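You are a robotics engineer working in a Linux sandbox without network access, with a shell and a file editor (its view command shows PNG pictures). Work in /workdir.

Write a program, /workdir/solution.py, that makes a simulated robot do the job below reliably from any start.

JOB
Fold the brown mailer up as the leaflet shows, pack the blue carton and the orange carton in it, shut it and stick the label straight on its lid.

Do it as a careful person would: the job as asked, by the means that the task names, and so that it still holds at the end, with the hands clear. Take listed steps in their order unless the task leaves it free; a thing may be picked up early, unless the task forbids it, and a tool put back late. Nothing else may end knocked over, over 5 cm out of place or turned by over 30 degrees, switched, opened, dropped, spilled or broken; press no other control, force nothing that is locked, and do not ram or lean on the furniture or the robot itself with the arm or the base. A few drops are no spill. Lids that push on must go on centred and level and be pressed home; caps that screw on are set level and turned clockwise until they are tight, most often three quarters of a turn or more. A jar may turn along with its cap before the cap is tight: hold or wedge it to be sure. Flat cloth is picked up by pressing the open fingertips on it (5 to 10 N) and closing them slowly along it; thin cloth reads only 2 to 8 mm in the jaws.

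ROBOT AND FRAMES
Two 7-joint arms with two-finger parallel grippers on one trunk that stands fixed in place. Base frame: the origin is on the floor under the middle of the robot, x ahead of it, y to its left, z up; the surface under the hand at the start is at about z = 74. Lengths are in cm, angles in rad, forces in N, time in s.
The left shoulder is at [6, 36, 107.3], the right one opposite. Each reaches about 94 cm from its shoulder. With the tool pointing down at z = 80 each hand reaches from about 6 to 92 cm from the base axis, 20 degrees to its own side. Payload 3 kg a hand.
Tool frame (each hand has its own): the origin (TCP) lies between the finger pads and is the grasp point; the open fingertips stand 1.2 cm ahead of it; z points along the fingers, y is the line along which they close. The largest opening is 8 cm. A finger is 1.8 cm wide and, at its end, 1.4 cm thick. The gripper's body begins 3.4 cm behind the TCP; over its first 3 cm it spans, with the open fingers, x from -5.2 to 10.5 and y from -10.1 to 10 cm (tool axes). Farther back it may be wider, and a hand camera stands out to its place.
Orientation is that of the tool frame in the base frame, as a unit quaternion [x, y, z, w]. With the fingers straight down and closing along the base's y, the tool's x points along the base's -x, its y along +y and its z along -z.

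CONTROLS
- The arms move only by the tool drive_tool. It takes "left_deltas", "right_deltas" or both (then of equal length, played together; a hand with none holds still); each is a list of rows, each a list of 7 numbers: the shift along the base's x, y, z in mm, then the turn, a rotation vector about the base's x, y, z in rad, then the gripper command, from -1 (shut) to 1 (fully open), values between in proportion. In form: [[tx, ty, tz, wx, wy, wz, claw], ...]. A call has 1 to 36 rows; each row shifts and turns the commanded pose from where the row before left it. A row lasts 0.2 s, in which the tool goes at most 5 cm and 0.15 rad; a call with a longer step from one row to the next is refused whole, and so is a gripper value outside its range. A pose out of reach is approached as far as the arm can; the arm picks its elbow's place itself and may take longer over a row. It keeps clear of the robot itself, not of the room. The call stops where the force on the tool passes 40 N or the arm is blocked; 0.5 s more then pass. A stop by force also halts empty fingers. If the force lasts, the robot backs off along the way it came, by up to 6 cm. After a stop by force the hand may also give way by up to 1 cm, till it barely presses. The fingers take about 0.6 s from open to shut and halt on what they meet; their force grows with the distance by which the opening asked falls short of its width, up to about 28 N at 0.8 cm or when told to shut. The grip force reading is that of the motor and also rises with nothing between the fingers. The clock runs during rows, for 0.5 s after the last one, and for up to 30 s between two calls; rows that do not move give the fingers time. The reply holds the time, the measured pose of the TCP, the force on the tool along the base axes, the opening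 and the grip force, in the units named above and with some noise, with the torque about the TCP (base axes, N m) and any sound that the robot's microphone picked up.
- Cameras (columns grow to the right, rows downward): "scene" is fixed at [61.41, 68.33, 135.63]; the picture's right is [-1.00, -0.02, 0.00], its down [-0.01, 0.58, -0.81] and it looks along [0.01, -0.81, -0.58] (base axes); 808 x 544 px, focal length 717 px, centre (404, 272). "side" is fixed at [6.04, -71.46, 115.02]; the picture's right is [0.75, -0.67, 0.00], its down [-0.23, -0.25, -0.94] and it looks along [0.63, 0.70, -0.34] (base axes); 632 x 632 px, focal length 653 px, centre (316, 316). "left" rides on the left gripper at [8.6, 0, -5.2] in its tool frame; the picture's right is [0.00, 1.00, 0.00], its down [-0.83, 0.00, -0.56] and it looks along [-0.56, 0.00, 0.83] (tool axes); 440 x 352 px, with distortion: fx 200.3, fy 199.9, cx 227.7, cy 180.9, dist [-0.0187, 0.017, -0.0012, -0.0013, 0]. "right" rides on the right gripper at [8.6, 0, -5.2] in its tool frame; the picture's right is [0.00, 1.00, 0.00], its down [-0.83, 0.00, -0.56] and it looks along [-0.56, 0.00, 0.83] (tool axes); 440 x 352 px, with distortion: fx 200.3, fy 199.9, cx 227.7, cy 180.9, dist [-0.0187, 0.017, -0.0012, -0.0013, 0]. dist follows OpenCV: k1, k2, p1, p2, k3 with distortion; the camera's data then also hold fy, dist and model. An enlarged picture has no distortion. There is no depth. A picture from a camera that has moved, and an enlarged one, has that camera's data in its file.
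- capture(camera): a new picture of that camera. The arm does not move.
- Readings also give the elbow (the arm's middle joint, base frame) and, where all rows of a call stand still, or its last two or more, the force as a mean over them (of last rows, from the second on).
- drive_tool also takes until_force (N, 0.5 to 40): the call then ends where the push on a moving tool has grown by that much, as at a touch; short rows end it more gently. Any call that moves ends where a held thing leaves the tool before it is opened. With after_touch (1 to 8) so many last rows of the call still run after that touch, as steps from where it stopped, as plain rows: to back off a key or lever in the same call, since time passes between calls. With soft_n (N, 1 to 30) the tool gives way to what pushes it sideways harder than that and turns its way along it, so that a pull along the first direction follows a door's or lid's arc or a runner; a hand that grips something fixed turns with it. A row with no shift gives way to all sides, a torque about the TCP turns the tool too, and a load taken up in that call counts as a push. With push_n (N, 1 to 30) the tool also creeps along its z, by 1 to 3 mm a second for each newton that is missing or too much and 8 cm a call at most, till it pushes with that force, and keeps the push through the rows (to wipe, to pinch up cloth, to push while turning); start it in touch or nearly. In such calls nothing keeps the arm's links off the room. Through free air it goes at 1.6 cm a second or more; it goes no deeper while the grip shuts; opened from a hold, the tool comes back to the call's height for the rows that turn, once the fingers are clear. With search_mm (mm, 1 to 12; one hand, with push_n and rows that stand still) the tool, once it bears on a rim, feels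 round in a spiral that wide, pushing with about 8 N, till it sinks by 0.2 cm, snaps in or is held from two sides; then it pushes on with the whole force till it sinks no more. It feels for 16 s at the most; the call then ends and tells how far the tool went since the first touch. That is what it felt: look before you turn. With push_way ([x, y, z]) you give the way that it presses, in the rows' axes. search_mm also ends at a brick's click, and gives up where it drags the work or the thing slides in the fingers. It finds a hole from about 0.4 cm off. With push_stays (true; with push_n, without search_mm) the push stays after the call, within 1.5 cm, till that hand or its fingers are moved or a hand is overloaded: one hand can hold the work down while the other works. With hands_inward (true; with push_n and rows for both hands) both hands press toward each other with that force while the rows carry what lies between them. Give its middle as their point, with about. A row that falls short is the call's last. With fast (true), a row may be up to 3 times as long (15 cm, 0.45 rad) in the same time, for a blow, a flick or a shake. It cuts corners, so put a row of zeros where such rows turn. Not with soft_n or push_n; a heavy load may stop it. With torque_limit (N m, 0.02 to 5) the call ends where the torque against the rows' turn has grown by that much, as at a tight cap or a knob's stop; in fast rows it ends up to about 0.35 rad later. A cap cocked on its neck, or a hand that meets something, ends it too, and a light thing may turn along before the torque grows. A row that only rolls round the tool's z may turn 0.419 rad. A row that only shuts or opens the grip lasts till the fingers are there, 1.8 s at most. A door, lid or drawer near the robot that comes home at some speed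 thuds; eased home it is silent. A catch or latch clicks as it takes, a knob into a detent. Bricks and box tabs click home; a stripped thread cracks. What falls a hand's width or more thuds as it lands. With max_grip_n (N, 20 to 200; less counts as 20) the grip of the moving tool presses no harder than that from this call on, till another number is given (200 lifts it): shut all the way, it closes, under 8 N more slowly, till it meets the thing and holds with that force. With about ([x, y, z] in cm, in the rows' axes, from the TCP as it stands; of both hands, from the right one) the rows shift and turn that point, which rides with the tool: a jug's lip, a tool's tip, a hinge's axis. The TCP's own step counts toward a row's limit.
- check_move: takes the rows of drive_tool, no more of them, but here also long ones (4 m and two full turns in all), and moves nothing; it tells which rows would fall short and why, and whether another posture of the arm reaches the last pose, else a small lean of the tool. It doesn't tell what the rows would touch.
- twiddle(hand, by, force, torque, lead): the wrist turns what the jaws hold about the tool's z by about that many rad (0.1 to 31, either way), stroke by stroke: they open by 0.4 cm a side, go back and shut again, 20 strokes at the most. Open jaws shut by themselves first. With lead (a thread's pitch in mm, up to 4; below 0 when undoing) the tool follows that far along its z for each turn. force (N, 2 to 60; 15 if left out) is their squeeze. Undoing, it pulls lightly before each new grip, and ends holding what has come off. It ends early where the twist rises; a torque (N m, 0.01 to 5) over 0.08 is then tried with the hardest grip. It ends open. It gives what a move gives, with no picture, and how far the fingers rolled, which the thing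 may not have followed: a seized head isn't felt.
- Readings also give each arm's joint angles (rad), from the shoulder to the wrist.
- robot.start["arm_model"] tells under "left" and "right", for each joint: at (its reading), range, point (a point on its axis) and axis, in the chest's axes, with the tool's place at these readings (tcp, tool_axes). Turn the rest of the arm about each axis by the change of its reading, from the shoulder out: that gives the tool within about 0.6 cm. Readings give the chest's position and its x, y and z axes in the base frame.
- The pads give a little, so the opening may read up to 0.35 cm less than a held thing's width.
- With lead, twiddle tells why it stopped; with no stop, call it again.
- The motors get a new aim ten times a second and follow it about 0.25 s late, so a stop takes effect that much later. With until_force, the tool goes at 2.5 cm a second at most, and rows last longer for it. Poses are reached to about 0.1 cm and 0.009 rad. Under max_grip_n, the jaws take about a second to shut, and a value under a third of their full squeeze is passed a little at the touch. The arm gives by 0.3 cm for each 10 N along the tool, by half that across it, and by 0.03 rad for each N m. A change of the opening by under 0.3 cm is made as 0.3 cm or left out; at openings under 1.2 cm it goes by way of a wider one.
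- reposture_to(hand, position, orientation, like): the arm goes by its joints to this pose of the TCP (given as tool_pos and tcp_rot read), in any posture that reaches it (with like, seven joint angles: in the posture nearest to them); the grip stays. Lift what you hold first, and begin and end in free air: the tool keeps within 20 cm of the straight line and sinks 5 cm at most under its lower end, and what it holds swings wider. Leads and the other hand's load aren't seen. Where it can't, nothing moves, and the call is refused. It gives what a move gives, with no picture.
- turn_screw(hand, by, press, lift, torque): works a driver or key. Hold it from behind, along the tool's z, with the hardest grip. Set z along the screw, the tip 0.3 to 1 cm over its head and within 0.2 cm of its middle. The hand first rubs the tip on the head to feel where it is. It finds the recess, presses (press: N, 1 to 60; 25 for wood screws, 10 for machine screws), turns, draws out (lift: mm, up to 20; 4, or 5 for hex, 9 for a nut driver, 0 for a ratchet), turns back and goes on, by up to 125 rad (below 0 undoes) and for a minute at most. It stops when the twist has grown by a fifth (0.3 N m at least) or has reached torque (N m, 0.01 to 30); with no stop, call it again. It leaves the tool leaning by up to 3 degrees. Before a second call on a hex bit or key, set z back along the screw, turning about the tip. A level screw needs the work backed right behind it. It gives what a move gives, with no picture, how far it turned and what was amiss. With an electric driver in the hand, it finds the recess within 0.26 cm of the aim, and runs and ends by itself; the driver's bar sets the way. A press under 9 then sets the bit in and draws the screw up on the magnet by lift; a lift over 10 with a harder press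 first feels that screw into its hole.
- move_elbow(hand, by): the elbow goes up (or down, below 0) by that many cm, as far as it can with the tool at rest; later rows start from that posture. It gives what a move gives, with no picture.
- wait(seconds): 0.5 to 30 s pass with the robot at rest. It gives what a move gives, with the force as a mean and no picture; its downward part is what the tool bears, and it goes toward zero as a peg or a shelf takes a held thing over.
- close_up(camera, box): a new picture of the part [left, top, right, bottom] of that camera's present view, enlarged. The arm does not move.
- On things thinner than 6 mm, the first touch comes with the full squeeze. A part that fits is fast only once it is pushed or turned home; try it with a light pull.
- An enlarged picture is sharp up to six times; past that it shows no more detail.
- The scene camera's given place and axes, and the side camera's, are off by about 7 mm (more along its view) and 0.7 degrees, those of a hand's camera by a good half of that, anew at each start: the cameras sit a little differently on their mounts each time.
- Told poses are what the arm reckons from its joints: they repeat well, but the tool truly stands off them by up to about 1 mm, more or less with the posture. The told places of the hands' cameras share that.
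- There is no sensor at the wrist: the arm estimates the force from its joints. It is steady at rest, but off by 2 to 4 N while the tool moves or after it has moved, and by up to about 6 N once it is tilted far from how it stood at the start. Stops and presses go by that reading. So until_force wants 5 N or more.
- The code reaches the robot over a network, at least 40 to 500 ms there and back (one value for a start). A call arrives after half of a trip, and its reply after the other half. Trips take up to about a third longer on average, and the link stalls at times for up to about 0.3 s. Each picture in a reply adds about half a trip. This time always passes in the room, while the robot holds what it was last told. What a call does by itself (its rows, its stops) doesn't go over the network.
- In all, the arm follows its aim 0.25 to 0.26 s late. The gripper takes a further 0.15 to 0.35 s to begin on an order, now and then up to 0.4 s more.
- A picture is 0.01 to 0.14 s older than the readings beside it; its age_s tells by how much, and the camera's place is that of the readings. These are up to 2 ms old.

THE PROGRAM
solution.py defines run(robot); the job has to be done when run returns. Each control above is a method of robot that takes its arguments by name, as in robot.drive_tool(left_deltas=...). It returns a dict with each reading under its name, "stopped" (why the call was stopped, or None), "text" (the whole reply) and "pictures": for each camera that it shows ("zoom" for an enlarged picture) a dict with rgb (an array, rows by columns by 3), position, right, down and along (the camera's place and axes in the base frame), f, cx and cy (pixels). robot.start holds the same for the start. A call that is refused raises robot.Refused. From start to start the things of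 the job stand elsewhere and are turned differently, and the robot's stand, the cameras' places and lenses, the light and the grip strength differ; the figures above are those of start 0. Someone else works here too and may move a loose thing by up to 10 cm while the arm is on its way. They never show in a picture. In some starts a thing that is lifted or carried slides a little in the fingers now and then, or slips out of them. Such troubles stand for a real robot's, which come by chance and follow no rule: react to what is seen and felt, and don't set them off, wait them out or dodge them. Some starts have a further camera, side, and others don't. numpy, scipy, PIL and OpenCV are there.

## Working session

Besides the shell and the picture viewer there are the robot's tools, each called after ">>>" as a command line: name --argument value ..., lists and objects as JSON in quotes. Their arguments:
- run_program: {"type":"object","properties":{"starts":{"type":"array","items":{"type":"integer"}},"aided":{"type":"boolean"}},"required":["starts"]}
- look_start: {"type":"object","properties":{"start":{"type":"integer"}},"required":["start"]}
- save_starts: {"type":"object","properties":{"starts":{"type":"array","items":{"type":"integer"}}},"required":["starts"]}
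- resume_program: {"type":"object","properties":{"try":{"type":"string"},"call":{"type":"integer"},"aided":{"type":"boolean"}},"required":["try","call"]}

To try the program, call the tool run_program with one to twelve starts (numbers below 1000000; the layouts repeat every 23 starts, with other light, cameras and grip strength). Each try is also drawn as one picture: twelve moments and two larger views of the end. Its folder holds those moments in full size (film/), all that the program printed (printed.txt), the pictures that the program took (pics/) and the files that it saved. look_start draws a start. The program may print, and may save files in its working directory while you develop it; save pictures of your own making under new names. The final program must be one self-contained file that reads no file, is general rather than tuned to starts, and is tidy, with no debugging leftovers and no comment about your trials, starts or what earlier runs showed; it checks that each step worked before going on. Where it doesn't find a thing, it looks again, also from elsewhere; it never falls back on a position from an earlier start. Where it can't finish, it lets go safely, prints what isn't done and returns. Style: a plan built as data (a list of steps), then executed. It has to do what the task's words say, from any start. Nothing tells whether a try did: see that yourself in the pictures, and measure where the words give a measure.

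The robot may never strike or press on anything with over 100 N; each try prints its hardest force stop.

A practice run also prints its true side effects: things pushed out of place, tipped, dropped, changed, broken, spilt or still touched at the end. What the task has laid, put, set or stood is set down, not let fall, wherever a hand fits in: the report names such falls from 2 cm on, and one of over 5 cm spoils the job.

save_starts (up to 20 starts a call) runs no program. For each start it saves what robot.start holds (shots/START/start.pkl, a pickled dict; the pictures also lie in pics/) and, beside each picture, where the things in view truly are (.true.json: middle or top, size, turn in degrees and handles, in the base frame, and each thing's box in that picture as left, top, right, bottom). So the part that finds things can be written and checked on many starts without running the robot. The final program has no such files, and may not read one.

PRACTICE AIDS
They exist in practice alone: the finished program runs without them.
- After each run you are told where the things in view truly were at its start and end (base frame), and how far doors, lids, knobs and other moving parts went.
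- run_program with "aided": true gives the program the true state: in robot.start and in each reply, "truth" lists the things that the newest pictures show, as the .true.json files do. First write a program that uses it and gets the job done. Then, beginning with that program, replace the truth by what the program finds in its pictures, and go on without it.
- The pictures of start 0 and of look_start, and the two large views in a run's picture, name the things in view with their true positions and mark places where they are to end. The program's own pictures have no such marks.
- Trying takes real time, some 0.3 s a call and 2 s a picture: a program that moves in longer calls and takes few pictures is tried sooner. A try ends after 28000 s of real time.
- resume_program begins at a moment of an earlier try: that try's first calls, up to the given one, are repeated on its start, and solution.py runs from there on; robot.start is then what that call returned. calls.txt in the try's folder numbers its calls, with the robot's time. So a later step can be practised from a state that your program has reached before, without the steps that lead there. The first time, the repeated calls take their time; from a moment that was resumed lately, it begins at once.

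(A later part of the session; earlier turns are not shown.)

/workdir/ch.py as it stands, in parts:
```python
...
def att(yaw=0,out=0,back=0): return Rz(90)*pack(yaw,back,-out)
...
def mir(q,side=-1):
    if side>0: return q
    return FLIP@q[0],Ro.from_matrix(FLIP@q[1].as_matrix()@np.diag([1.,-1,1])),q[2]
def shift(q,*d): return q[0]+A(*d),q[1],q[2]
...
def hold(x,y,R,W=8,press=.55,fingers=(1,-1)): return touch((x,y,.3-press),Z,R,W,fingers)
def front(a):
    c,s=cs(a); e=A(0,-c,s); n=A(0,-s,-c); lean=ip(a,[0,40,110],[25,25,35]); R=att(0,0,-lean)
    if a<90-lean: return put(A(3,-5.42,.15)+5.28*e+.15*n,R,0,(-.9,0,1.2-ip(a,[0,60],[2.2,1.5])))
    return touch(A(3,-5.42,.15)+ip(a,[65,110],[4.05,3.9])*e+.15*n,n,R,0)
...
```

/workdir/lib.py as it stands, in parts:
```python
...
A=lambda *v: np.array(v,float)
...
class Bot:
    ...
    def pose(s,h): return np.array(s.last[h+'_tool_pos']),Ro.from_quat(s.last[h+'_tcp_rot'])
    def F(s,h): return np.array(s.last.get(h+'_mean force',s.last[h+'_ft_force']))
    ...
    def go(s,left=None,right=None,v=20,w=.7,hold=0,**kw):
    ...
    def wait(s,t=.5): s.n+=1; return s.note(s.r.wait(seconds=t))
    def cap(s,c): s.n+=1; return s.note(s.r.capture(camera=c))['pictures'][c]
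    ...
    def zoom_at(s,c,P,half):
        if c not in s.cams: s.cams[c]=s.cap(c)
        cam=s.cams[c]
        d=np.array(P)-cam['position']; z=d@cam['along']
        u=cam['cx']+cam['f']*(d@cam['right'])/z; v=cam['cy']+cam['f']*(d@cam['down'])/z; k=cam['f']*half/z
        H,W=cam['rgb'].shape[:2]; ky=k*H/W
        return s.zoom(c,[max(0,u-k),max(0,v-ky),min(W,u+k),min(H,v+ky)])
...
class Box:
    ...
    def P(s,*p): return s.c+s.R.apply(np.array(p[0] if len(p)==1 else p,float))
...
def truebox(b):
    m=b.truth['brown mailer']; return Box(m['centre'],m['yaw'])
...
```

```bash
cd /workdir && cat geom.py && cat ch.py && cat t1.py && cat mk.sh && cat mon.py
```

```text
"""offline clearance model, mailer frame"""
import numpy as np, cv2
from scipy.spatial import ConvexHull
from scipy.spatial.transform import Rotation as Ro
from PIL import Image
class Cv:
    def __init__(s,name,V):
        s.name=name; s.V=np.array(V,float); H=ConvexHull(s.V); s.eq=np.unique(H.equations.round(5),axis=0); s.tri=H.simplices
        E=set()
        for i,t in enumerate(H.simplices):
            for k in range(3):
                if np.abs(H.equations[i]-H.equations[H.neighbors[i][k]]).max()>1e-4: E.add(tuple(sorted((t[(k+1)%3],t[(k+2)%3]))))
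        s.E=sorted(E); s.S=np.vstack([np.linspace(s.V[a],s.V[b],2+int(np.linalg.norm(s.V[a]-s.V[b])/.25)) for a,b in s.E])
    def moved(s,R,t,name=None):
        o=object.__new__(Cv); o.name=name or s.name; o.V=s.V@R.T+t; o.S=s.S@R.T+t; n=s.eq[:,:3]@R.T; o.eq=np.c_[n,s.eq[:,3]-n@t]; o.E=s.E; o.tri=s.tri; return o
def dist(a,b):
    g=np.maximum(a.V.min(0)-b.V.max(0),b.V.min(0)-a.V.max(0)).max()
    if g>3: return g
    return max(g,min((a.S@b.eq[:,:3].T+b.eq[:,3]).max(1).min(),(b.S@a.eq[:,:3].T+a.eq[:,3]).max(1).min()))
def bx(name,x,y,h): return Cv(name,[(a,b,-c) for a in x for b in y for c in h])
FING=[Cv('tip',[(x*s,y,z) for s in(1,-1) for y in(0,1.35) for x,z in((.9,-.6),(.9,.9),(.6,1.2))]),
      Cv('shin',[(x*s,y,-h) for s in(1,-1) for x,y,h in((.9,.7,.6),(.9,1.45,.6),(1,1.65,2.35),(1,2.5,2.35))]),bx('root',(-1.05,1.05),(1.05,2.5),(2.35,3.5))]
c34,s34=.83,.56
REST=[Cv('body',[(x*s,y*t,-h) for s in(1,-1) for t in(1,-1) for x,y,h in((1.3,9.8,3.4),(2,10.2,4),(2.9,10.3,9),(2.9,9.8,11))]),
      Cv('cam',[(9.5+a*c34+b*s34,y,-6.6+a*s34-b*c34) for a in(-1.35,1.35) for b in(-1.35,1.35) for y in(-1.4,1.4)]),
      Cv('arm',[(x,y,-h+d) for x,h in((2.5,11),(9,7)) for y in(-.5,.5) for d in(-.5,.5)]),
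      bx('blk',(-5.3,-2.9),(-1.5,1.5),(4.6,8.4)),
      Cv('wrist',[(4.6*np.cos(a),4.6*np.sin(a),-h) for a in np.arange(12)*np.pi/6 for h in(11,29)])]
def hand(tag,p,R,W):
    R=R.as_matrix(); out=[c.moved(R,p,tag+c.name) for c in REST]
    for s,n in((1,'+'),(-1,'-')):
        Q=R@np.diag([s,s,1.]); out+=[c.moved(Q,p+Q@[0,W/2,0],tag+c.name+n) for c in FING]
    return out
def slab(name,pts): return Cv(name,[(x,y,z) for x,y in pts for z in(0,.3)])
def rect(x0,x1,y0,y1): return [(x0,y0),(x1,y0),(x1,y1),(x0,y1)]
P={} # name: parent, hinge point, axis, solid
def add(n,par,h,ax,pts): P[n]=(par,np.array([*h,.15]),np.array([*ax,0.]),slab(n,pts))
add('base',None,(0,0),(1,0),rect(-8.8,8.8,-5.4,5.4)); add('fw','base',(0,-5.42),(-1,0),rect(-8.55,8.55,-10.7,-5.45)); add('bw','base',(0,5.42),(1,0),rect(-8.55,8.55,5.45,10.7))
add('l','bw',(0,10.7),(1,0),rect(-7.75,7.75,10.75,21.15)); add('tf','l',(0,21.15),(1,0),[(s*x,y) for s in(1,-1) for x,y in((7.25,21.2),(7.25,23.6),(6.6,25.2),(4.95,25.9))])
for s,n in((1,'r'),(-1,'l')):
    for t,m in((-1,'f'),(1,'b')): add(n+m+'e',m+'w',(s*8.55,0),(0,-s),[(s*x,t*y) for x,y in((8.6,5.7),(13.15,5.7),(13.55,6.1),(13.55,8.9),(11,10.4),(8.6,10.5))])
    add(n+'ow','base',(s*8.87,0),(0,-s),rect(s*8.9,s*14.05,-5.55,5.55)); add(n+'wt',n+'ow',(s*14.07,0),(0,-s),rect(s*14.1,s*14.8,-5.2,5.2))
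    add(n+'iw',n+'wt',(s*14.83,0),(0,-s),[(s*x,t*y) for t in(1,-1) for x,y in((14.85,5.2),(20,4.85),(20.3,3.8))])
    add(n+'lw','l',(s*7.75,0),(0,-s),[(s*x,y) for x,y in((7.8,20.6),(12,19.1),(12,15.6),(11.3,14.2),(10.3,12.8),(9,11.6),(7.8,11))])
def frames(ang):
    T={}
    for n,(par,h,ax,c) in P.items():
        r=Ro.from_rotvec(ax*np.radians(ang.get(n,0))).as_matrix(); R,t=T.get(par,(np.eye(3),np.zeros(3))); T[n]=(R@r,t+R@(h-r@h))
    return T
def box(ang): return [P[n][3].moved(*T) for n,T in frames(ang).items()]
def clear(ang,L=None,R=None,edge=-99,lim=.7,skip=()):
    B=box(ang); Hs=[hand(t,*q) for t,q in(('L',L),('R',R)) if q is not None]; out=[]
    T=bx('table',(-45,45),(edge if edge>-50 else -45,50),(0,3))
    for H in Hs:
        for a in H: out+=[(dist(a,b),a.name,b.name) for b in B+[T]]
    if len(Hs)==2: out+=[(dist(a,b),a.name,b.name) for a in Hs[0] for b in Hs[1]]
    return ' '.join(f'{a}/{b}={d:.2f}' for d,a,b in sorted(out) if d<lim and not any(k in a+'/'+b for k in skip))
def draw(ang,L=None,R=None,views=((0,0),(90,0),(0,90),(35,30)),S=9,c=(0,2,9),size=400):
    C=[(b,(200,150,90)) for b in box(ang)]
    for t,q,col in(('L',L,(120,150,255)),('R',R,(255,130,130))):
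        if q is not None: C+=[(b,col) for b in hand(t,*q)]
    ims=[]
    for az,el in views:
        M=(Ro.from_euler('x',el,degrees=True)*Ro.from_euler('z',-az,degrees=True)).as_matrix(); im=np.full((size,size,3),255,np.uint8)
        f=lambda V:np.c_[size/2+((V-c)@M.T)[:,0]*S,size/2-((V-c)@M.T)[:,2]*S].astype(np.int32)
        for b,col in C:
            o=im.copy(); U=f(b.V); cv2.fillConvexPoly(o,cv2.convexHull(U),col); im=cv2.addWeighted(im,.75,o,.25,0)
            for i,j in b.E: cv2.line(im,tuple(map(int,U[i])),tuple(map(int,U[j])),tuple(int(x*.6) for x in col),1)
        ims.append(im)
    return np.hstack(ims)
def save(ims): Image.fromarray(np.vstack(ims)).save('/workdir/v/a.png')
# ---- choreography in the mailer frame, written for the right hand (side=+1); pose=(tcp,rot,opening)
X,Y,Z=np.eye(3)
def att(yaw=0,out=0,back=0): return Rz(90)*pack(yaw,back,-out)
def put(P,R,W,tool=(0,0,0)): return A(*P)-R.apply(A(*tool)),R,W
FLIP=np.diag([-1.,1,1])
def mir(q,side=-1):
    if side>0: return q
    return FLIP@q[0],Ro.from_matrix(FLIP@q[1].as_matrix()@np.diag([1.,-1,1])),q[2]
def shift(q,*d): return q[0]+A(*d),q[1],q[2]
def tipverts(W,fingers): return np.array([(x*k,s*(W/2+y),z) for s in fingers for k in(1,-1) for y in(0,1.35) for x,z in((.9,-.6),(.9,.9),(.6,1.2))])
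def touch(P,n,R,W,fingers=(1,-1),soft=.25):
    """fingertip(s) touch the plane through P with normal n (toward the hand) at about P"""
    V=R.apply(tipverts(W,fingers)); d=V@n; w=np.exp(-(d-d.min())/soft); c=w@V/w.sum()
    return A(*P)-c+n*(c@n-d.min()),R,W
def cs(a): return math.cos(rad(a)),math.sin(rad(a))
ip=np.interp
def hold(x,y,R,W=8,press=.55,fingers=(1,-1)): return touch((x,y,.3-press),Z,R,W,fingers)
def front(a):
    c,s=cs(a); e=A(0,-c,s); n=A(0,-s,-c); lean=ip(a,[0,40,110],[25,25,35]); R=att(0,0,-lean)
    if a<90-lean: return put(A(3,-5.42,.15)+5.28*e+.15*n,R,0,(-.9,0,1.2-ip(a,[0,60],[2.2,1.5])))
    return touch(A(3,-5.42,.15)+ip(a,[65,110],[4.05,3.9])*e+.15*n,n,R,0)
def padlift(a,hinge,axis,E,m,beta,t,c,W,sgn,bend=0):
    """pad of the outer finger against a flap's edge E (flat state, outward normal m); flap turned by a about axis"""
    Q=Ro.from_rotvec(A(*axis)*rad(a)); P=A(*hinge)+Q.apply(A(*E)-A(*hinge)-c*A(*m)-.15*Z); cb,sb=cs(beta); m=Q.apply(m); n=Q.apply(Z)
    R=frame(-n*cb-m*sb,sgn*(m*cb-n*sb))
    return put(P,R,W,(0,sgn*W/2,1.2-t))
WM=unit([1.5,4.25,0])
def back1(a):
    beta=ip(a,[0,20,60,70,95],[5,48,86,95,100]); t=ip(a,[0,15,35,55,75],[-.06,-.06,.55,.7,2.2])
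    return padlift(a,(0,5.42,.15),X,(10.2,19.735,.15),WM,beta,t,ip(a,[0,15],[.12,.22]),7,-1)
def side1(a):
    beta=ip(a,[0,20,55,70,95],[5,48,85,105,110]); t=ip(a,[0,15,35,55,75],[-.06,-.06,.55,.7,2.0])
    return padlift(a,(8.87,0,.15),-Y,(20,-.3,.15),X,beta,t,ip(a,[0,20],[.2,.45]),6,-1)
exec(open('lib.py').read()); exec(open('ch.py').read()); from geom import clear,draw,save
L=mir(hold(1.5,1.5,att(180,0,28),press=0))
for a in (-10,0,20,40,60,70,90,110,130,145): print(a,clear(dict(fw=a if a>0 else 0),L,front(a),-8,skip=('Ltip',)))
ims=[draw(dict(fw=143),L,front(143))]
L=mir(hold(2,-.8,att(0,0,-8),press=0))
for a in (0,10,20,40,60,70,80,95,100): print(a,clear(dict(fw=87,bw=a-min(7,a/2),l=min(11,a*.8),rlw=min(4,a/4)),L,back1(a),-8,skip=('Ltip',)),unpack('right',Rz(-90)*back1(a)[1]).round())
ims+=[draw(dict(fw=87,bw=15,l=9),L,back1(20)),draw(dict(fw=87,bw=90,l=11),L,back1(97))]
save(ims)
#!/bin/bash
cd /workdir; cat lib.py "$@" > solution.py; python3 -m py_compile solution.py
import sys,glob
from PIL import Image,ImageDraw
# mon.py run [from] [to] [cols] [width] [filter]
d=sorted(glob.glob(f'runs/{int(sys.argv[1]):03d}_*'))[0]
a=[int(x) for x in sys.argv[2:6]]+[0,9999,4,420][len(sys.argv[2:6]):]
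flt=sys.argv[6] if len(sys.argv)>6 else ''
fs=[f for f in sorted(glob.glob(d+'/pics/*.png'),key=lambda f:int(f.split('/')[-1].split('_')[0])) if max(1,a[0])<=int(f.split('/')[-1].split('_')[0])<=a[1] and flt in f]
W=a[3]; ims=[]
for f in fs:
    im=Image.open(f).convert('RGB'); im=im.resize((W,int(W*im.height/im.width)),Image.LANCZOS); ImageDraw.Draw(im).text((3,3),f.split('/')[-1][:-4],fill=(255,0,255)); ims.append(im)
H=max(i.height for i in ims); C=a[2]
M=Image.new('RGB',(W*min(C,len(ims)),H*((len(ims)+C-1)//C)))
for i,im in enumerate(ims): M.paste(im,((i%C)*W,(i//C)*H))
M.save('v/a.png'); print(M.size,len(ims))
```

```bash
cd /workdir && cat e9.py && cat e7.py && ls runs && cat runs/015_start2/calls.txt | head -20 && ls v && cat kin.py
```

```text
def run(robot):
    b=Bot(robot); b.cap('side'); B=truebox(b)
    def ang(*n): return [round(b.truth[k]['now'],1) if k in b.truth and b.truth[k]['t']==b.last['t'] else None for k in n]
    RL=frame([0,0,-1],B.V(0,1,0))
    if RL.apply([1,0,0])@B.V(1,0,0)>0: RL=Rz(180)*RL
    b.go(left=[(B.P(-10,0,8),RL,8),(B.P(-1,0,3),RL,8)],right=(B.P(22.5,0,8),frame([0,0,-1],B.V(-1,0,0)),0))
    RR=b.cmd['right'][1]
    b.go(left=(B.P(-1,0,1.5-.45),RL),right=(B.P(22.0,0,1.28),RR),v=4,hold=2); b.st(); b.cap('side')
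    def p(a,L=11.13,i=.25):
        return B.P(8.87+(L-i)*math.cos(rad(a))+1.35,0,1.28+L*math.sin(rad(a))),RR
    b.go(right=p(0),v=2,hold=2); b.st('touch',['right']); b.tr()
    a0=0
    for a in (4,10,20,35,50,65):
        r=b.go(right=[p(x,i=.25+x*.012) for x in np.linspace(a0,a,4)[1:]],v=4,hold=2); a0=a
        print(a,ang('right outer wall','right wall top','right inner wall'),b.F('right').round(1),b.truth['brown mailer']['centre'],b.truth['brown mailer']['tilt'])
        if a in(20,65): b.zoom_at('side',B.P(14,0,4),14)
        if b.truth['right outer wall']['now']<a/3-1: break
    b.go(right=(B.P(24,0,12),RR),hold=2); print('free',ang('right outer wall','right wall top','right inner wall'))
    B=truebox(b)
    RL=frame([0,0,-1],B.V(-1,0,0)); RR=frame([0,0,-1],B.V(0,-1,0))
    b.go(left=[(B.P(-1,0,5),None),(B.P(-3,-2,5),RL),(B.P(-3,-2,3),RL)],right=[(B.P(20,15,14),None),(B.P(4,28,8),RR),(B.P(4,27.9,3),RR)])
    b.go(left=(B.P(-3,-2,1.5-.45),RL),right=(B.P(4,27.9,1.28),RR),v=4,hold=2); b.st(); b.cap('side')
    def p(a,L=20.48,i=.25):
        return B.P(4,5.42+(L-i)*math.cos(rad(a))+1.35,1.28+L*math.sin(rad(a))),RR
    b.go(right=p(0),v=2,hold=2); b.st('touch',['right']); b.tr()
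    a0=0
    for a in (3,10,20,35,50):
        r=b.go(right=[p(x,i=.25+x*.012) for x in np.linspace(a0,a,4)[1:]],v=6,hold=2); a0=a
        print(a,ang('back wall','lid','tuck flap'),b.F('right').round(1),b.truth['brown mailer']['centre'],b.truth['brown mailer']['tilt'])
        if a in(20,50): b.cap('side')
        if b.truth['back wall']['now']<a/3-1: break
def run(robot):
    b=Bot(robot); b.cap('side'); B=truebox(b); RL=framex(B.V(.74,0,-.67),[0,0,-1]); b.go(left=[(B.P(-22,-7,18),RL,8),(B.P(-20,-7,8.5),RL,8)]); b.st()
    u=B.V(0,1,0); ax=np.cross([0,0,1],u); R0=frame([0,0,-1],-u)
    def fw(): return b.truth['front wall']['now']
    def p(a,press=.45,dw=0,d=3.0):
        r=np.interp(a,[0,30,60,90,120],[4.7,4.4,3.9,3.5,3.2])
        t,phi,W=pincer(a,d,r)
        R=Ro.from_rotvec(ax*rad(phi))*R0
        dw=min(dw,8-W)
        return B.P(3,-5.42+t[0],t[1]-press)+R.apply([0,dw/2,0]),R,W+dw
    q=p(-3,-1.5,1,2.0); q1=p(-3,0,1,2.0); q2=p(-3,-.05,0,3.0)
    b.go(right=[(q[0]+A(0,0,6),q[1],8),q]); b.go(right=[q1,q2],v=4,hold=1); b.st('',['right']); b.go(right=p(-3),v=4,hold=2); b.st('',['right']); b.tr()
    def look(): b.cams['left']=b.cams.get('left') or b.cap('left'); b.zoom_at('left',B.P(3,-6,3),8)
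    look()
    a0=-3
    for a in (20,35,42,49,56,63,70,80,90,100,110,120):
        r=b.go(right=[p(x) for x in np.linspace(a0,a,5)[1:]],v=2,w=.25,hold=2); hi=fw(); F=b.F('right'); tl=b.truth['brown mailer']['tilt']
        print(a,round(hi,1),'F',F.round(1),'M',b.last['right_moment'],'W',round(b.g['right'],2),b.last['right_grip_width'],b.last['right_grasp_force'],tl,b.truth['brown mailer']['centre'])
        if a in(35,49,56,70,90,120) or r['stopped']: look()
        if r['stopped'] or hi<a-35: break
        a0=a
        if a in(70,90,120):
            b.go(right=p(a,dw=4),v=3,hold=2); lo=fw(); b.wait(3); print('   released',lo,fw(),b.F('right').round(1),b.last['right_moment'])
    b.go(right=(None,None,8),hold=3)
    b.cap('side'); b.tr()
003_start3
004_start0
005_start0
006_start2
007_start2
008_start2
009_start2
010_start2
011_start2
012_start2
013_start2
014_start2
015_start2
016_start2
017_start2
018_start2
019_start2
020_start2
021_start2
022_start2
023_start2
024_start2
025_start2
026_start2
027_start2
1 3.2 s drive_tool
2 5.4 s drive_tool
3 8.4 s drive_tool
4 9.6 s drive_tool
5 10.0 s capture
6 11.8 s drive_tool
7 13.8 s drive_tool
8 17.0 s drive_tool
9 18.0 s drive_tool
10 19.0 s drive_tool
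11 19.3 s capture
a.png
b.png
blank.png
blank_raw.png
hand.png
leaf.png
m0.png
m1.png
import numpy as np, pickle
from scipy.spatial.transform import Rotation as Ro
_S=pickle.load(open('/workdir/shots/0/start.pkl','rb'))
MODEL=_S['arm_model']; CH=np.array([0,0.02,107.29])
def rot(a,t):
    K=np.array([[0,-a[2],a[1]],[a[2],0,-a[0]],[-a[1],a[0],0]]); return np.eye(3)+np.sin(t)*K+(1-np.cos(t))*K@K
class Kin:
    def __init__(s,h):
        m=MODEL[h]; s.at=np.array(m['at']); s.rng=np.array(m['range']); s.pt=np.array(m['point'])+CH
        s.ax=np.array(m['axis']); s.ax/=np.linalg.norm(s.ax,axis=1)[:,None]; s.tcp=np.array(m['tcp'])+CH; s.R0=np.array(m['tool_axes']).T
    def fk(s,q):
        R=np.eye(3); t=np.zeros(3); P=[];X=[]
        for i in range(7):
            P.append(R@s.pt[i]+t); X.append(R@s.ax[i]); r=rot(s.ax[i],q[i]-s.at[i])
            t=t+R@(s.pt[i]-r@s.pt[i]); R=R@r
        return R@s.tcp+t,R@s.R0,np.array(P),np.array(X)
    def ik(s,p,R,q,n=60,center=0.0):
        R=R.as_matrix(); q=np.array(q,float); mid=s.rng.mean(1); half=(s.rng[:,1]-s.rng[:,0])/2
        for i in range(n):
            tp,tR,P,X=s.fk(q); e=np.r_[(p-tp)/30,Ro.from_matrix(R@tR.T).as_rotvec()]
            if np.linalg.norm(e)<1e-4 and center==0: break
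            J=np.vstack([np.cross(X,tp-P).T/30,X.T]); Jp=J.T@np.linalg.inv(J@J.T+1e-4*np.eye(6))
            d=Jp@e; g=-((q-mid)/half)**5*center; d=d+g-Jp@(J@g)
            d*=min(1,.4/max(1e-9,np.abs(d).max())); q=np.clip(q+d,s.rng[:,0],s.rng[:,1])
        tp,tR,P,X=s.fk(q)
        return q,np.linalg.norm(p-tp)+30*Ro.from_matrix(R@tR.T).magnitude()
    def margin(s,q): return np.minimum(q-s.rng[:,0],s.rng[:,1]-q)
```

View /workdir/start0/pics/000_scene.png

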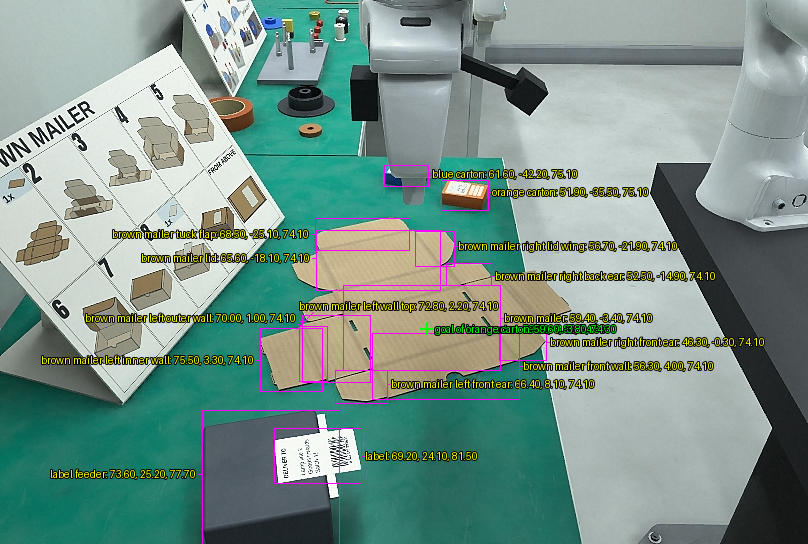

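```bash
cd /workdir && cat > mk.sh <<'EOF'
#!/bin/bash
cd /workdir; cat lib.py ch.py ex.py "$@" > solution.py; python3 -m py_compile solution.py
EOF
cat > ex.py <<'EOF'
class Ex(Bot):
    """experiment helper: poses in the mailer frame"""
    def fix(s): s.B=truebox(s); return s.B
    def W(s,q): return (None if q[0] is None else s.B.P(q[0]),None if q[1] is None else s.B.R*q[1],q[2])
    def m(s,L=None,R=None,**kw):
        cv=lambda x: None if x is None else [s.W(q) for q in (x if isinstance(x,list) else [x])]
        return s.go(left=cv(L),right=cv(R),**kw)
    def here(s,h):
        p,R=s.cmd[h]; return s.B.R.inv().apply(p-s.B.c),s.B.R.inv()*R,s.g[h]
    def loc(s,h): return s.B.R.inv().apply(s.pose(h)[0]-s.B.c)
    def Fm(s,h): return s.B.R.inv().apply(s.F(h)).round(1)
    def a(s,n):
        for k,t in s.truth.items():
            if 'now' in t and ''.join(w[0] for w in k.split())==n: return t['now']
    def rep(s,tag,names=None):
        m=s.truth['brown mailer']; d=s.B.R.inv().apply(A(*m['centre'])-s.B.c)
        ab=lambda n:''.join(w[0] for w in n.split())
        an=' '.join(f"{ab(n)}={t['now']:.0f}{'' if t['t']==s.last['t'] else '?'}" for n,t in sorted(s.truth.items()) if 'now' in t and (abs(t['now'])>1.5 if names is None else ab(n) in names.split()))
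        print(f"#{s.n} {tag} | {an} | L{s.Fm('left')} R{s.Fm('right')} d={d[0]:.2f},{d[1]:.2f},{(m['yaw']-s.B.yaw+180)%360-180:.1f} tilt={m.get('tilt')}{'' if m['t']==s.last['t'] else '?'}")
    def see(s,c='side',P=(0,0,4),half=16): return s.zoom_at(c,s.B.P(*P),half)
EOF
cat > e11.py <<'EOF'
def run(robot):
    b=Ex(robot); b.cap('side'); B=b.fix()
    H=mir(hold(1.5,1.5,att(180,0,28)))
    q=front(-12)
    b.m(L=[(shift(H,-6,0,14)[0],None,8),shift(H,-6,0,14),shift(H,0,0,3)],R=[shift(q,0,-6,14),shift(q,0,-6,14),shift(q,0,-4,0)],v=25,w=.74)
    b.m(L=H,R=q,v=5,hold=2); b.rep('ready'); b.see()
    a0=-12
    for a in (20,60,90,120,143):
        r=b.m(R=[front(x) for x in np.linspace(a0,a,6)[1:]],v=6,hold=2); a0=a; b.rep(a)
        if a in(60,143): b.see()
        if r['stopped']: break
    b.m(R=[front(x) for x in np.linspace(a0,70,6)[1:]],v=8,hold=2); b.rep('released'); b.see()
EOF
./mk.sh e11.py
```

```text
(no output)
```

>>> resume_program --try "015_start2" --call 4 --aided true

```text
start 2: the program ran to its end; ended at 40 s after 15 calls; force stops 0; side effects: pk mailer is still touched; picture: runs/028_start2/film.png
truly, at the start (base frame, cm): brown mailer middle [58.9, -1.4, 74.1], turned -84.0 degrees; blue carton middle [77.7, -18.1, 75.1], turned 65.0 degrees; brown mailer inside top [59.3, -1.3, 74.3], turned -84.0 degrees; orange carton middle [58.6, -36.2, 75.1], turned 85.0 degrees; label middle [63.8, 31.1, 81.5], turned -115.0 degrees; brown mailer right front ear middle [52.2, -13.0, 74.1], turned to -0.0 degrees (shut 90.0, open 0.0); brown mailer right inner wall middle [60.7, -18.7, 74.1], turned to 0.0 degrees (shut 90.0, open 0.0); brown mailer right wall top middle [60.4, -15.8, 74.1], turned to 0.0 degrees (shut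 90.0, open 0.0); brown mailer right outer wall middle [60.1, -12.8, 74.1], turned to -0.0 degrees (shut 90.0, open 0.0); label feeder middle [67.9, 29.1, 77.7], turned -115.0 degrees; brown mailer front wall middle [50.9, -2.2, 74.1], turned to 0.0 degrees (shut 90.0, open 0.0); brown mailer right back ear middle [67.9, -11.3, 74.1], turned to 0.0 degrees (shut 90.0, open 0.0); brown mailer left inner wall middle [57.0, 15.9, 74.1], turned to 0.0 degrees (shut 90.0, open 0.0); brown mailer back wall middle [66.9, -0.5, 74.1], turned to -0.0 degrees (shut 90.0, open 0.0); brown mailer left wall top middle [57.3, 13.0, 74.1], turned to 0.0 degrees (shut 90.0, open 0.0); brown mailer left back ear middle [65.6, 10.3, 74.1], turned to 0.0 degrees (shut 90.0, open 0.0)
truly, at the end (base frame, cm): brown mailer middle [49.7, -2.4, 74.1], turned -83.0 degrees; blue carton middle [77.7, -18.1, 75.1], turned 65.0 degrees; brown mailer inside top [50.1, -2.3, 74.3], turned -83.0 degrees; orange carton middle [58.6, -36.2, 75.1], turned 85.0 degrees; label middle [63.8, 31.1, 81.5], turned -115.0 degrees; brown mailer front wall middle [43.5, -3.1, 76.6], turned to 72.4 degrees (shut 90.0, open 0.0); brown mailer back wall middle [57.7, -1.4, 74.2], turned to 0.2 degrees (shut 90.0, open 0.0); brown mailer right front ear middle [44.7, -13.8, 76.5], turned to -1.1 degrees (shut 90.0, open 0.0); brown mailer left outer wall middle [48.3, 9.1, 74.1], turned to 0.0 degrees (shut 90.0, open 0.0); brown mailer left back ear middle [56.3, 9.3, 74.2], turned to 0.1 degrees (shut 90.0, open 0.0); brown mailer left front ear middle [42.2, 7.7, 76.5], turned to -1.1 degrees (shut 90.0, open 0.0); brown mailer right outer wall middle [51.0, -13.8, 74.2], turned to 0.1 degrees (shut 90.0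, open 0.0); brown mailer left wall top middle [48.0, 12.0, 74.2], turned to -0.0 degrees (shut 90.0, open 0.0); brown mailer right back ear middle [58.8, -12.2, 74.2], turned to 0.1 degrees (shut 90.0, open 0.0); brown mailer lid middle [65.5, -0.5, 74.2], turned to -0.0 degrees (shut 90.0, open 0.0); brown mailer right wall top middle [51.3, -16.8, 74.2], turned to -0.0 degrees (shut 90.0, open 0.0)
truly, parts that move: brown mailer right front ear turns from 90 (shut) to 0 (open) degrees: -0 at the start, -3.8 to 0.1 on the way, -1.1 at the end; brown mailer right inner wall turns from 90 (shut) to 0 (open) degrees: 0 at the start, 0 to 0 on the way, 0 at the end; brown mailer right wall top turns from 90 (shut) to 0 (open) degrees: 0 at the start, 0 to 0 on the way, -0 at the end; brown mailer right outer wall turns from 90 (shut) to 0 (open) degrees: -0 at the start, -0 to 0.4 on the way, 0.1 at the end; brown mailer front wall turns from 90 (shut) to 0 (open) degrees: 0 at the start, 0 to 136.5 on the way, 72.4 at the end; brown mailer right back ear turns from 90 (shut) to 0 (open) degrees: 0 at the start, 0 to 0.1 on the way, 0.1 at the end; brown mailer left inner wall turns from 90 (shut) to 0 (open) degrees: 0 at the start, 0 to 0 on the way, 0 at the end; brown mailer back wall turns from 90 (shut) to 0 (open) degrees: -0 at the start, -0 to 0.3 on the way, 0.2 at the end
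#4 ready |  | L[-7.4 -6.9 16.9] R[ 2.1 -1.9  0.5] d=0.00,0.00,0.0 tilt=0
#7 20 | fw=12 | L[-6.2 -6.3 16.4] R[ 2.  -3.9 -3.8] d=0.01,0.10,0.0 tilt=0
#8 60 | fw=54 | L[-5.4 -5.4 16. ] R[ 2.2 -4.7 -3.3] d=0.01,0.10,0.0 tilt=0
#10 90 | fw=82 | L[-2.2 -3.5 14.5] R[ 2.2 -6.2 -1.2] d=0.12,0.19,1.0 tilt=0
#11 120 | fw=114 | L[-2.1 -3.3 14.5] R[ 1.7 -5.8  1.5] d=0.12,0.19,1.0 tilt=0
#12 143 | fw=136 lfe=-4 rfe=-4 | L[-2.  -2.9 14.2] R[ 2.2 -9.4  2.2] d=0.13,0.29,1.0 tilt=0
#14 released | fw=72 | L[-2.1 -3.  14.4] R[ 1.3 -0.3  0.4] d=0.13,0.29,1.0 tilt=0
```

```bash
cd /workdir && python3 mon.py 28 0 99 2 560 zoom
```

```text
(1120, 1120) 4
```

View /workdir/v/a.png

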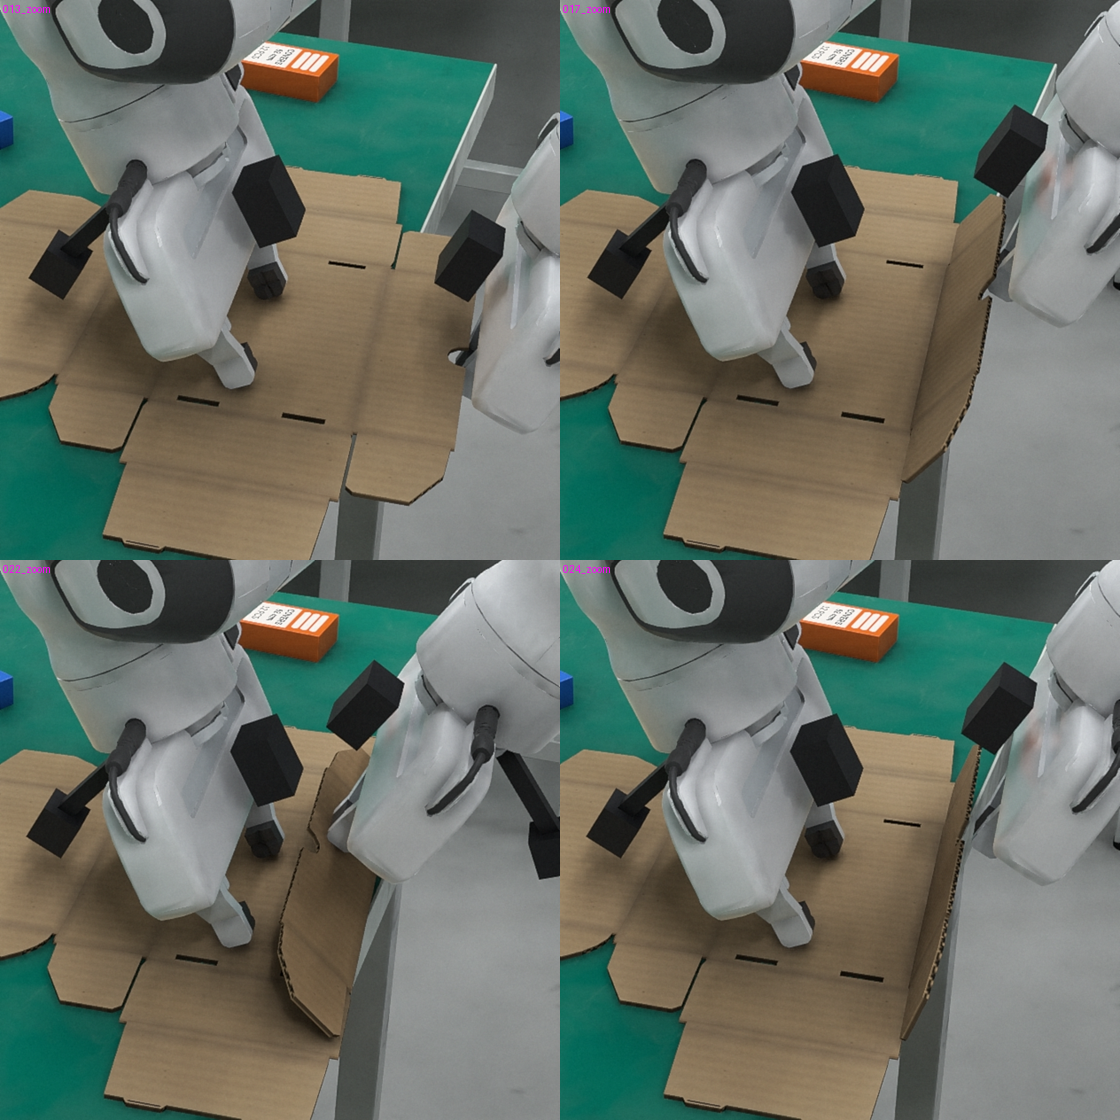

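```bash
cd /workdir && cat > e12.py <<'EOF'
def run(robot):
    b=Ex(robot); b.cap('side'); B=b.fix()
    H=mir(hold(1.5,1.5,att(180,0,28),press=.4))
    q=front(-12)
    b.m(L=[(shift(H,-6,0,14)[0],None,8),shift(H,-6,0,14),shift(H,0,0,3)],R=[shift(q,0,-6,14),shift(q,0,-6,14),shift(q,0,-4,0)],v=25,w=.74)
    b.m(L=H,R=q,v=5,hold=2); b.rep('ready')
    a0=-12
    for a in (95,110,120,130,140,155):
        r=b.m(R=[front(x) for x in np.linspace(a0,a,8)[1:]],v=8,hold=2); hi=b.a('fw'); F=b.Fm('right')
        if r['stopped']: break
        b.m(R=[front(x) for x in np.linspace(a,45,6)[1:]],v=12,hold=2); print(a,hi,F,b.a('fw')); a0=45
    b.wait(5); b.rep('end')
EOF
./mk.sh e12.py
```

```text
(no output)
```

>>> resume_program --try "015_start2" --call 4 --aided true

```text
start 2: the program ran to its end; ended at 59 s after 17 calls; force stops 0; side effects: pk mailer is still touched; picture: runs/029_start2/film.png
truly, at the start (base frame, cm): brown mailer middle [58.9, -1.4, 74.1], turned -84.0 degrees; blue carton middle [77.7, -18.1, 75.1], turned 65.0 degrees; brown mailer inside top [59.3, -1.3, 74.3], turned -84.0 degrees; orange carton middle [58.6, -36.2, 75.1], turned 85.0 degrees; label middle [63.8, 31.1, 81.5], turned -115.0 degrees; brown mailer right front ear middle [52.2, -13.0, 74.1], turned to -0.0 degrees (shut 90.0, open 0.0); brown mailer right inner wall middle [60.7, -18.7, 74.1], turned to 0.0 degrees (shut 90.0, open 0.0); brown mailer right wall top middle [60.4, -15.8, 74.1], turned to 0.0 degrees (shut 90.0, open 0.0); brown mailer right outer wall middle [60.1, -12.8, 74.1], turned to -0.0 degrees (shut 90.0, open 0.0); label feeder middle [67.9, 29.1, 77.7], turned -115.0 degrees; brown mailer front wall middle [50.9, -2.2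, 74.1], turned to 0.0 degrees (shut 90.0, open 0.0); brown mailer right back ear middle [67.9, -11.3, 74.1], turned to 0.0 degrees (shut 90.0, open 0.0); brown mailer left inner wall middle [57.0, 15.9, 74.1], turned to 0.0 degrees (shut 90.0, open 0.0); brown mailer back wall middle [66.9, -0.5, 74.1], turned to -0.0 degrees (shut 90.0, open 0.0); brown mailer left wall top middle [57.3, 13.0, 74.1], turned to 0.0 degrees (shut 90.0, open 0.0); brown mailer left back ear middle [65.6, 10.3, 74.1], turned to 0.0 degrees (shut 90.0, open 0.0)
truly, at the end (base frame, cm): brown mailer middle [50.0, -2.3, 74.1], turned -83.0 degrees; blue carton middle [77.7, -18.1, 75.1], turned 65.0 degrees; brown mailer inside top [50.4, -2.3, 74.3], turned -83.0 degrees; orange carton middle [58.6, -36.2, 75.1], turned 85.0 degrees; label middle [63.8, 31.1, 81.5], turned -115.0 degrees; brown mailer front wall middle [44.0, -3.1, 76.7], turned to 76.5 degrees (shut 90.0, open 0.0); brown mailer back wall middle [58.0, -1.3, 74.2], turned to 0.1 degrees (shut 90.0, open 0.0); brown mailer right front ear middle [45.3, -13.9, 76.6], turned to -3.1 degrees (shut 90.0, open 0.0); brown mailer left outer wall middle [48.5, 9.1, 74.2], turned to 0.0 degrees (shut 90.0, open 0.0); brown mailer left back ear middle [56.4, 9.4, 74.2], turned to 0.1 degrees (shut 90.0, open 0.0); brown mailer left front ear middle [42.5, 7.6, 76.6], turned to -3.1 degrees (shut 90.0, open 0.0); brown mailer right outer wall middle [51.5, -13.7, 74.2], turned to 0.4 degrees (shut 90.0, open 0.0); brown mailer left wall top middle [48.1, 12.0, 74.2], turned to -0.0 degrees (shut 90.0, open 0.0); brown mailer right back ear middle [59.2, -12.1, 74.2], turned to 0.3 degrees (shut 90.0, open 0.0); brown mailer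 lid middle [65.8, -0.3, 74.2], turned to -0.1 degrees (shut 90.0, open 0.0); brown mailer right wall top middle [51.8, -16.7, 74.2], turned to -0.0 degrees (shut 90.0, open 0.0)
truly, parts that move: brown mailer right front ear turns from 90 (shut) to 0 (open) degrees: -0 at the start, -16.3 to 0.1 on the way, -3.1 at the end; brown mailer right inner wall turns from 90 (shut) to 0 (open) degrees: 0 at the start, 0 to 0 on the way, 0 at the end; brown mailer right wall top turns from 90 (shut) to 0 (open) degrees: 0 at the start, 0 to 0 on the way, -0 at the end; brown mailer right outer wall turns from 90 (shut) to 0 (open) degrees: -0 at the start, -0 to 0.4 on the way, 0.4 at the end; brown mailer front wall turns from 90 (shut) to 0 (open) degrees: 0 at the start, 0 to 142.6 on the way, 76.5 at the end; brown mailer right back ear turns from 90 (shut) to 0 (open) degrees: 0 at the start, 0 to 0.3 on the way, 0.3 at the end; brown mailer left inner wall turns from 90 (shut) to 0 (open) degrees: 0 at the start, 0 to 0 on the way, 0 at the end; brown mailer back wall turns from 90 (shut) to 0 (open) degrees: -0 at the start, -0 to 0.3 on the way, 0.1 at the end
#4 ready |  | L[-5.6 -6.  13.6] R[ 1.5 -2.   1.2] d=0.00,0.00,0.0 tilt=0
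95 87.8 [ 2.3 -5.7 -2.4] 43.6
110 104.1 [ 1.5 -5.2  1. ] 52.7
120 113.4 [ 0.8 -5.6  1.5] 58.5
130 124.1 [ 3.1 -5.7  1.4] 64.5
140 134.5 [ 0.6 -6.1  0.9] 70.7
155 142.6 [  3.  -15.4   5.9] 76.5
#17 end | fw=76 lfe=-3 rfe=-3 | L[-1.   0.5 10.2] R[2.4 0.2 1.7] d=0.06,0.60,1.0 tilt=0
```

```bash
cd /workdir
cat > e13.py <<'EOF'
def run(robot):
    b=Ex(robot); b.cap('side'); B=b.fix()
    H=mir(hold(0,4,att(180,0,28),press=.45))
    q=front(-12)
    b.m(L=[(shift(H,-6,0,14)[0],None,8),shift(H,-6,0,14),shift(H,0,0,3)],R=[shift(q,0,-6,14),shift(q,0,-6,14),shift(q,0,-4,0)],v=25,w=.74)
    b.m(L=H,R=q,v=5,hold=2); b.rep('ready')
    a0=-12
    for a in (140,150,160,170,180):
        r=b.m(R=[front(x) for x in np.linspace(a0,a,12)[1:]],v=8,hold=2); b.rep(a); b.see(P=(0,-3,2),half=14)
        if r['stopped']: break
        b.m(R=[front(x) for x in np.linspace(a,55,6)[1:]],v=12,hold=2); b.rep('  free'); a0=55
EOF
./mk.sh e13.py
```

```text
(no output)
```

>>> resume_program --try "015_start2" --call 4 --aided true

```text
start 2: the program ran to its end; ended at 55 s after 20 calls; force stops 1, the hardest at 40 N; side effects: pk mailer is still touched; picture: runs/030_start2/film.png
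truly, at the start (base frame, cm): brown mailer middle [58.9, -1.4, 74.1], turned -84.0 degrees; blue carton middle [77.7, -18.1, 75.1], turned 65.0 degrees; brown mailer inside top [59.3, -1.3, 74.3], turned -84.0 degrees; orange carton middle [58.6, -36.2, 75.1], turned 85.0 degrees; label middle [63.8, 31.1, 81.5], turned -115.0 degrees; brown mailer right front ear middle [52.2, -13.0, 74.1], turned to -0.0 degrees (shut 90.0, open 0.0); brown mailer right inner wall middle [60.7, -18.7, 74.1], turned to 0.0 degrees (shut 90.0, open 0.0); brown mailer right wall top middle [60.4, -15.8, 74.1], turned to 0.0 degrees (shut 90.0, open 0.0); brown mailer right outer wall middle [60.1, -12.8, 74.1], turned to -0.0 degrees (shut 90.0, open 0.0); label feeder middle [67.9, 29.1, 77.7], turned -115.0 degrees; brown mailer front wall middle [50.9, -2.2, 74.1], turned to 0.0 degrees (shut 90.0, open 0.0); brown mailer right back ear middle [67.9, -11.3, 74.1], turned to 0.0 degrees (shut 90.0, open 0.0); brown mailer left inner wall middle [57.0, 15.9, 74.1], turned to 0.0 degrees (shut 90.0, open 0.0); brown mailer back wall middle [66.9, -0.5, 74.1], turned to -0.0 degrees (shut 90.0, open 0.0); brown mailer left wall top middle [57.3, 13.0, 74.1], turned to 0.0 degrees (shut 90.0, open 0.0); brown mailer left back ear middle [65.6, 10.3, 74.1], turned to 0.0 degrees (shut 90.0, open 0.0)
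truly, at the end (base frame, cm): brown mailer middle [55.0, -1.8, 74.1], turned -83.0 degrees; blue carton middle [77.7, -18.1, 75.1], turned 65.0 degrees; brown mailer inside top [55.4, -1.7, 74.3], turned -83.0 degrees; orange carton middle [58.6, -36.2, 75.1], turned 85.0 degrees; label middle [63.8, 31.1, 81.5], turned -115.0 degrees; brown mailer front wall middle [48.8, -2.6, 76.6], turned to 71.3 degrees (shut 90.0, open 0.0); brown mailer back wall middle [63.0, -0.7, 74.1], turned to -0.0 degrees (shut 90.0, open 0.0); brown mailer left outer wall middle [53.5, 9.6, 74.2], turned to 0.0 degrees (shut 90.0, open 0.0); brown mailer right outer wall middle [56.5, -13.2, 74.2], turned to 0.0 degrees (shut 90.0, open 0.0); brown mailer left front ear middle [47.4, 8.2, 76.5], turned to -0.5 degrees (shut 90.0, open 0.0); brown mailer right front ear middle [50.2, -13.3, 76.5], turned to -0.4 degrees (shut 90.0, open 0.0); brown mailer left back ear middle [61.4, 10.0, 74.2], turned to 0.1 degrees (shut 90.0, open 0.0); brown mailer right back ear middle [64.2, -11.5, 74.2], turned to 0.1 degrees (shut 90.0, open 0.0); brown mailer left wall top middle [53.1, 12.6, 74.2], turned to -0.0 degrees (shut 90.0, open 0.0); brown mailer right wall top middle [56.8, -16.1, 74.2], turned to 0.0 degrees (shut 90.0, open 0.0); brown mailer lid middle [70.8, 0.3, 74.1], turned to 0.0 degrees (shut 90.0, open 0.0)
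truly, parts that move: brown mailer right front ear turns from 90 (shut) to 0 (open) degrees: -0 at the start, -0.4 to 0.1 on the way, -0.4 at the end; brown mailer right inner wall turns from 90 (shut) to 0 (open) degrees: 0 at the start, 0 to 0 on the way, 0 at the end; brown mailer right wall top turns from 90 (shut) to 0 (open) degrees: 0 at the start, 0 to 0 on the way, 0 at the end; brown mailer right outer wall turns from 90 (shut) to 0 (open) degrees: -0 at the start, -0 to 0.4 on the way, 0 at the end; brown mailer front wall turns from 90 (shut) to 0 (open) degrees: 0 at the start, 0 to 132.3 on the way, 71.3 at the end; brown mailer right back ear turns from 90 (shut) to 0 (open) degrees: 0 at the start, 0 to 0.1 on the way, 0.1 at the end; brown mailer left inner wall turns from 90 (shut) to 0 (open) degrees: 0 at the start, 0 to 0 on the way, 0 at the end; brown mailer back wall turns from 90 (shut) to 0 (open) degrees: -0 at the start, -0 to 0.3 on the way, -0 at the end
#4 ready |  | L[-7.  -5.8 13.4] R[ 2.1 -2.3  0.4] d=0.00,0.00,0.0 tilt=0
#5 140 | fw=132 | L[-0.8  4.9  8. ] R[ 0.8 -6.3 -0.2] d=0.06,0.60,0.0 tilt=0
  STOP 30.2 stopped in row 6 (left hand): the force on the tool passed its limit at 40 N (the readings are from after the stop); the commanded pose is now the measured one []
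#8   free | fw=71 | L[-0.7 -0.9 -2.2] R[ 1.3 -1.8  0.3] d=0.05,0.50,0.0 tilt=0
#9 150 | fw=78 | L[-1.2 -0.2 -1.5] R[ 1.6 -2.4  1.5] d=0.09,4.72,1.0 tilt=0
#11   free | fw=71 | L[-1.  -1.1 -1.4] R[ 1.9 -0.6  0.4] d=0.09,4.72,1.0 tilt=0
#12 160 | fw=73 | L[-1.9 -1.3 -1.4] R[ 1.2 -0.8  1. ] d=0.06,5.32,1.0 tilt=0
#14   free | fw=71 | L[-1.4 -1.1 -1. ] R[ 1.  -0.7  0.3] d=0.06,5.32,1.0 tilt=0
#15 170 | fw=72 | L[-1.3 -1.7 -1.3] R[ 1.2 -0.9  0.4] d=0.09,5.62,1.0 tilt=0
#17   free | fw=71 | L[-1.7 -1.3 -1.6] R[ 1.2 -0.2  1.4] d=0.09,5.62,1.0 tilt=0
#18 180 | fw=71 | L[-1.  -1.7 -2. ] R[ 0.6 -1.2  1.6] d=0.09,5.62,1.0 tilt=0
#20   free | fw=71 | L[-1.1 -1.6 -1.7] R[ 1.6 -0.3  1.2] d=0.09,5.62,1.0 tilt=0
```

```bash
cd /workdir && python3 mon.py 30 0 99 3 400 zoom; cat runs/030_start2/calls.txt | head -14
```

```text
(1200, 800) 5
1 3.2 s drive_tool
2 5.4 s drive_tool
3 8.4 s drive_tool
4 9.6 s drive_tool
5 10.0 s capture
6 18.2 s drive_tool
7 21.7 s drive_tool
8 23.8 s drive_tool
9 27.3 s drive_tool
10 27.6 s capture
11 28.1 s close_up
12 30.2 s drive_tool
13 33.7 s drive_tool
14 34.0 s close_up
```

View /workdir/v/a.png

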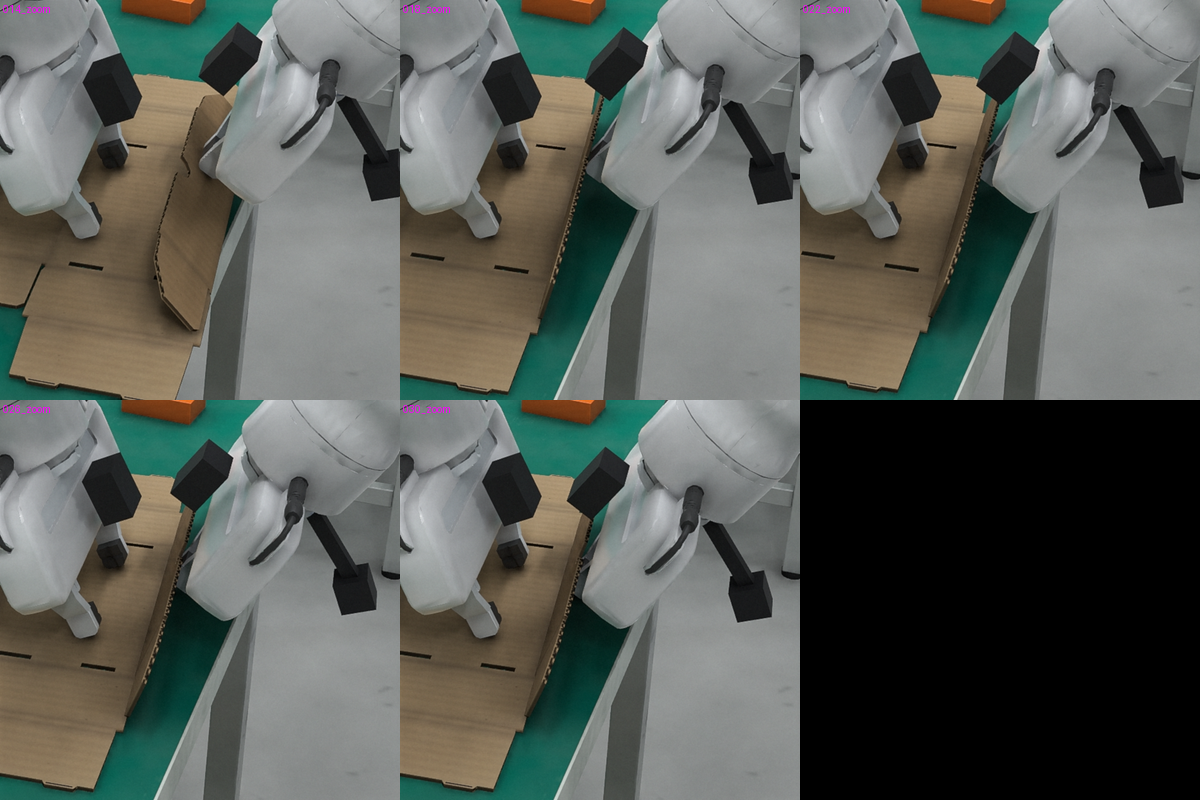

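```bash
cd /workdir && ls runs/030_start2 runs/030_start2/film runs/030_start2/pics | head -70
```

```text
runs/030_start2:
calls.txt
film
film.png
pics
printed.txt
solution.py

runs/030_start2/film:
00_0s.png
01_5s.png
02_18s.png
03_18s.png
04_24s.png
05_30s.png
06_36s.png
07_43s.png
08_49s.png
09_49s.png
10_55s.png
11_55s.png

runs/030_start2/pics:
006_side.json
006_side.png
013_side.json
013_side.png
014_zoom.json
014_zoom.png
018_zoom.json
018_zoom.png
022_zoom.json
022_zoom.png
026_zoom.json
026_zoom.png
030_zoom.json
030_zoom.png
```

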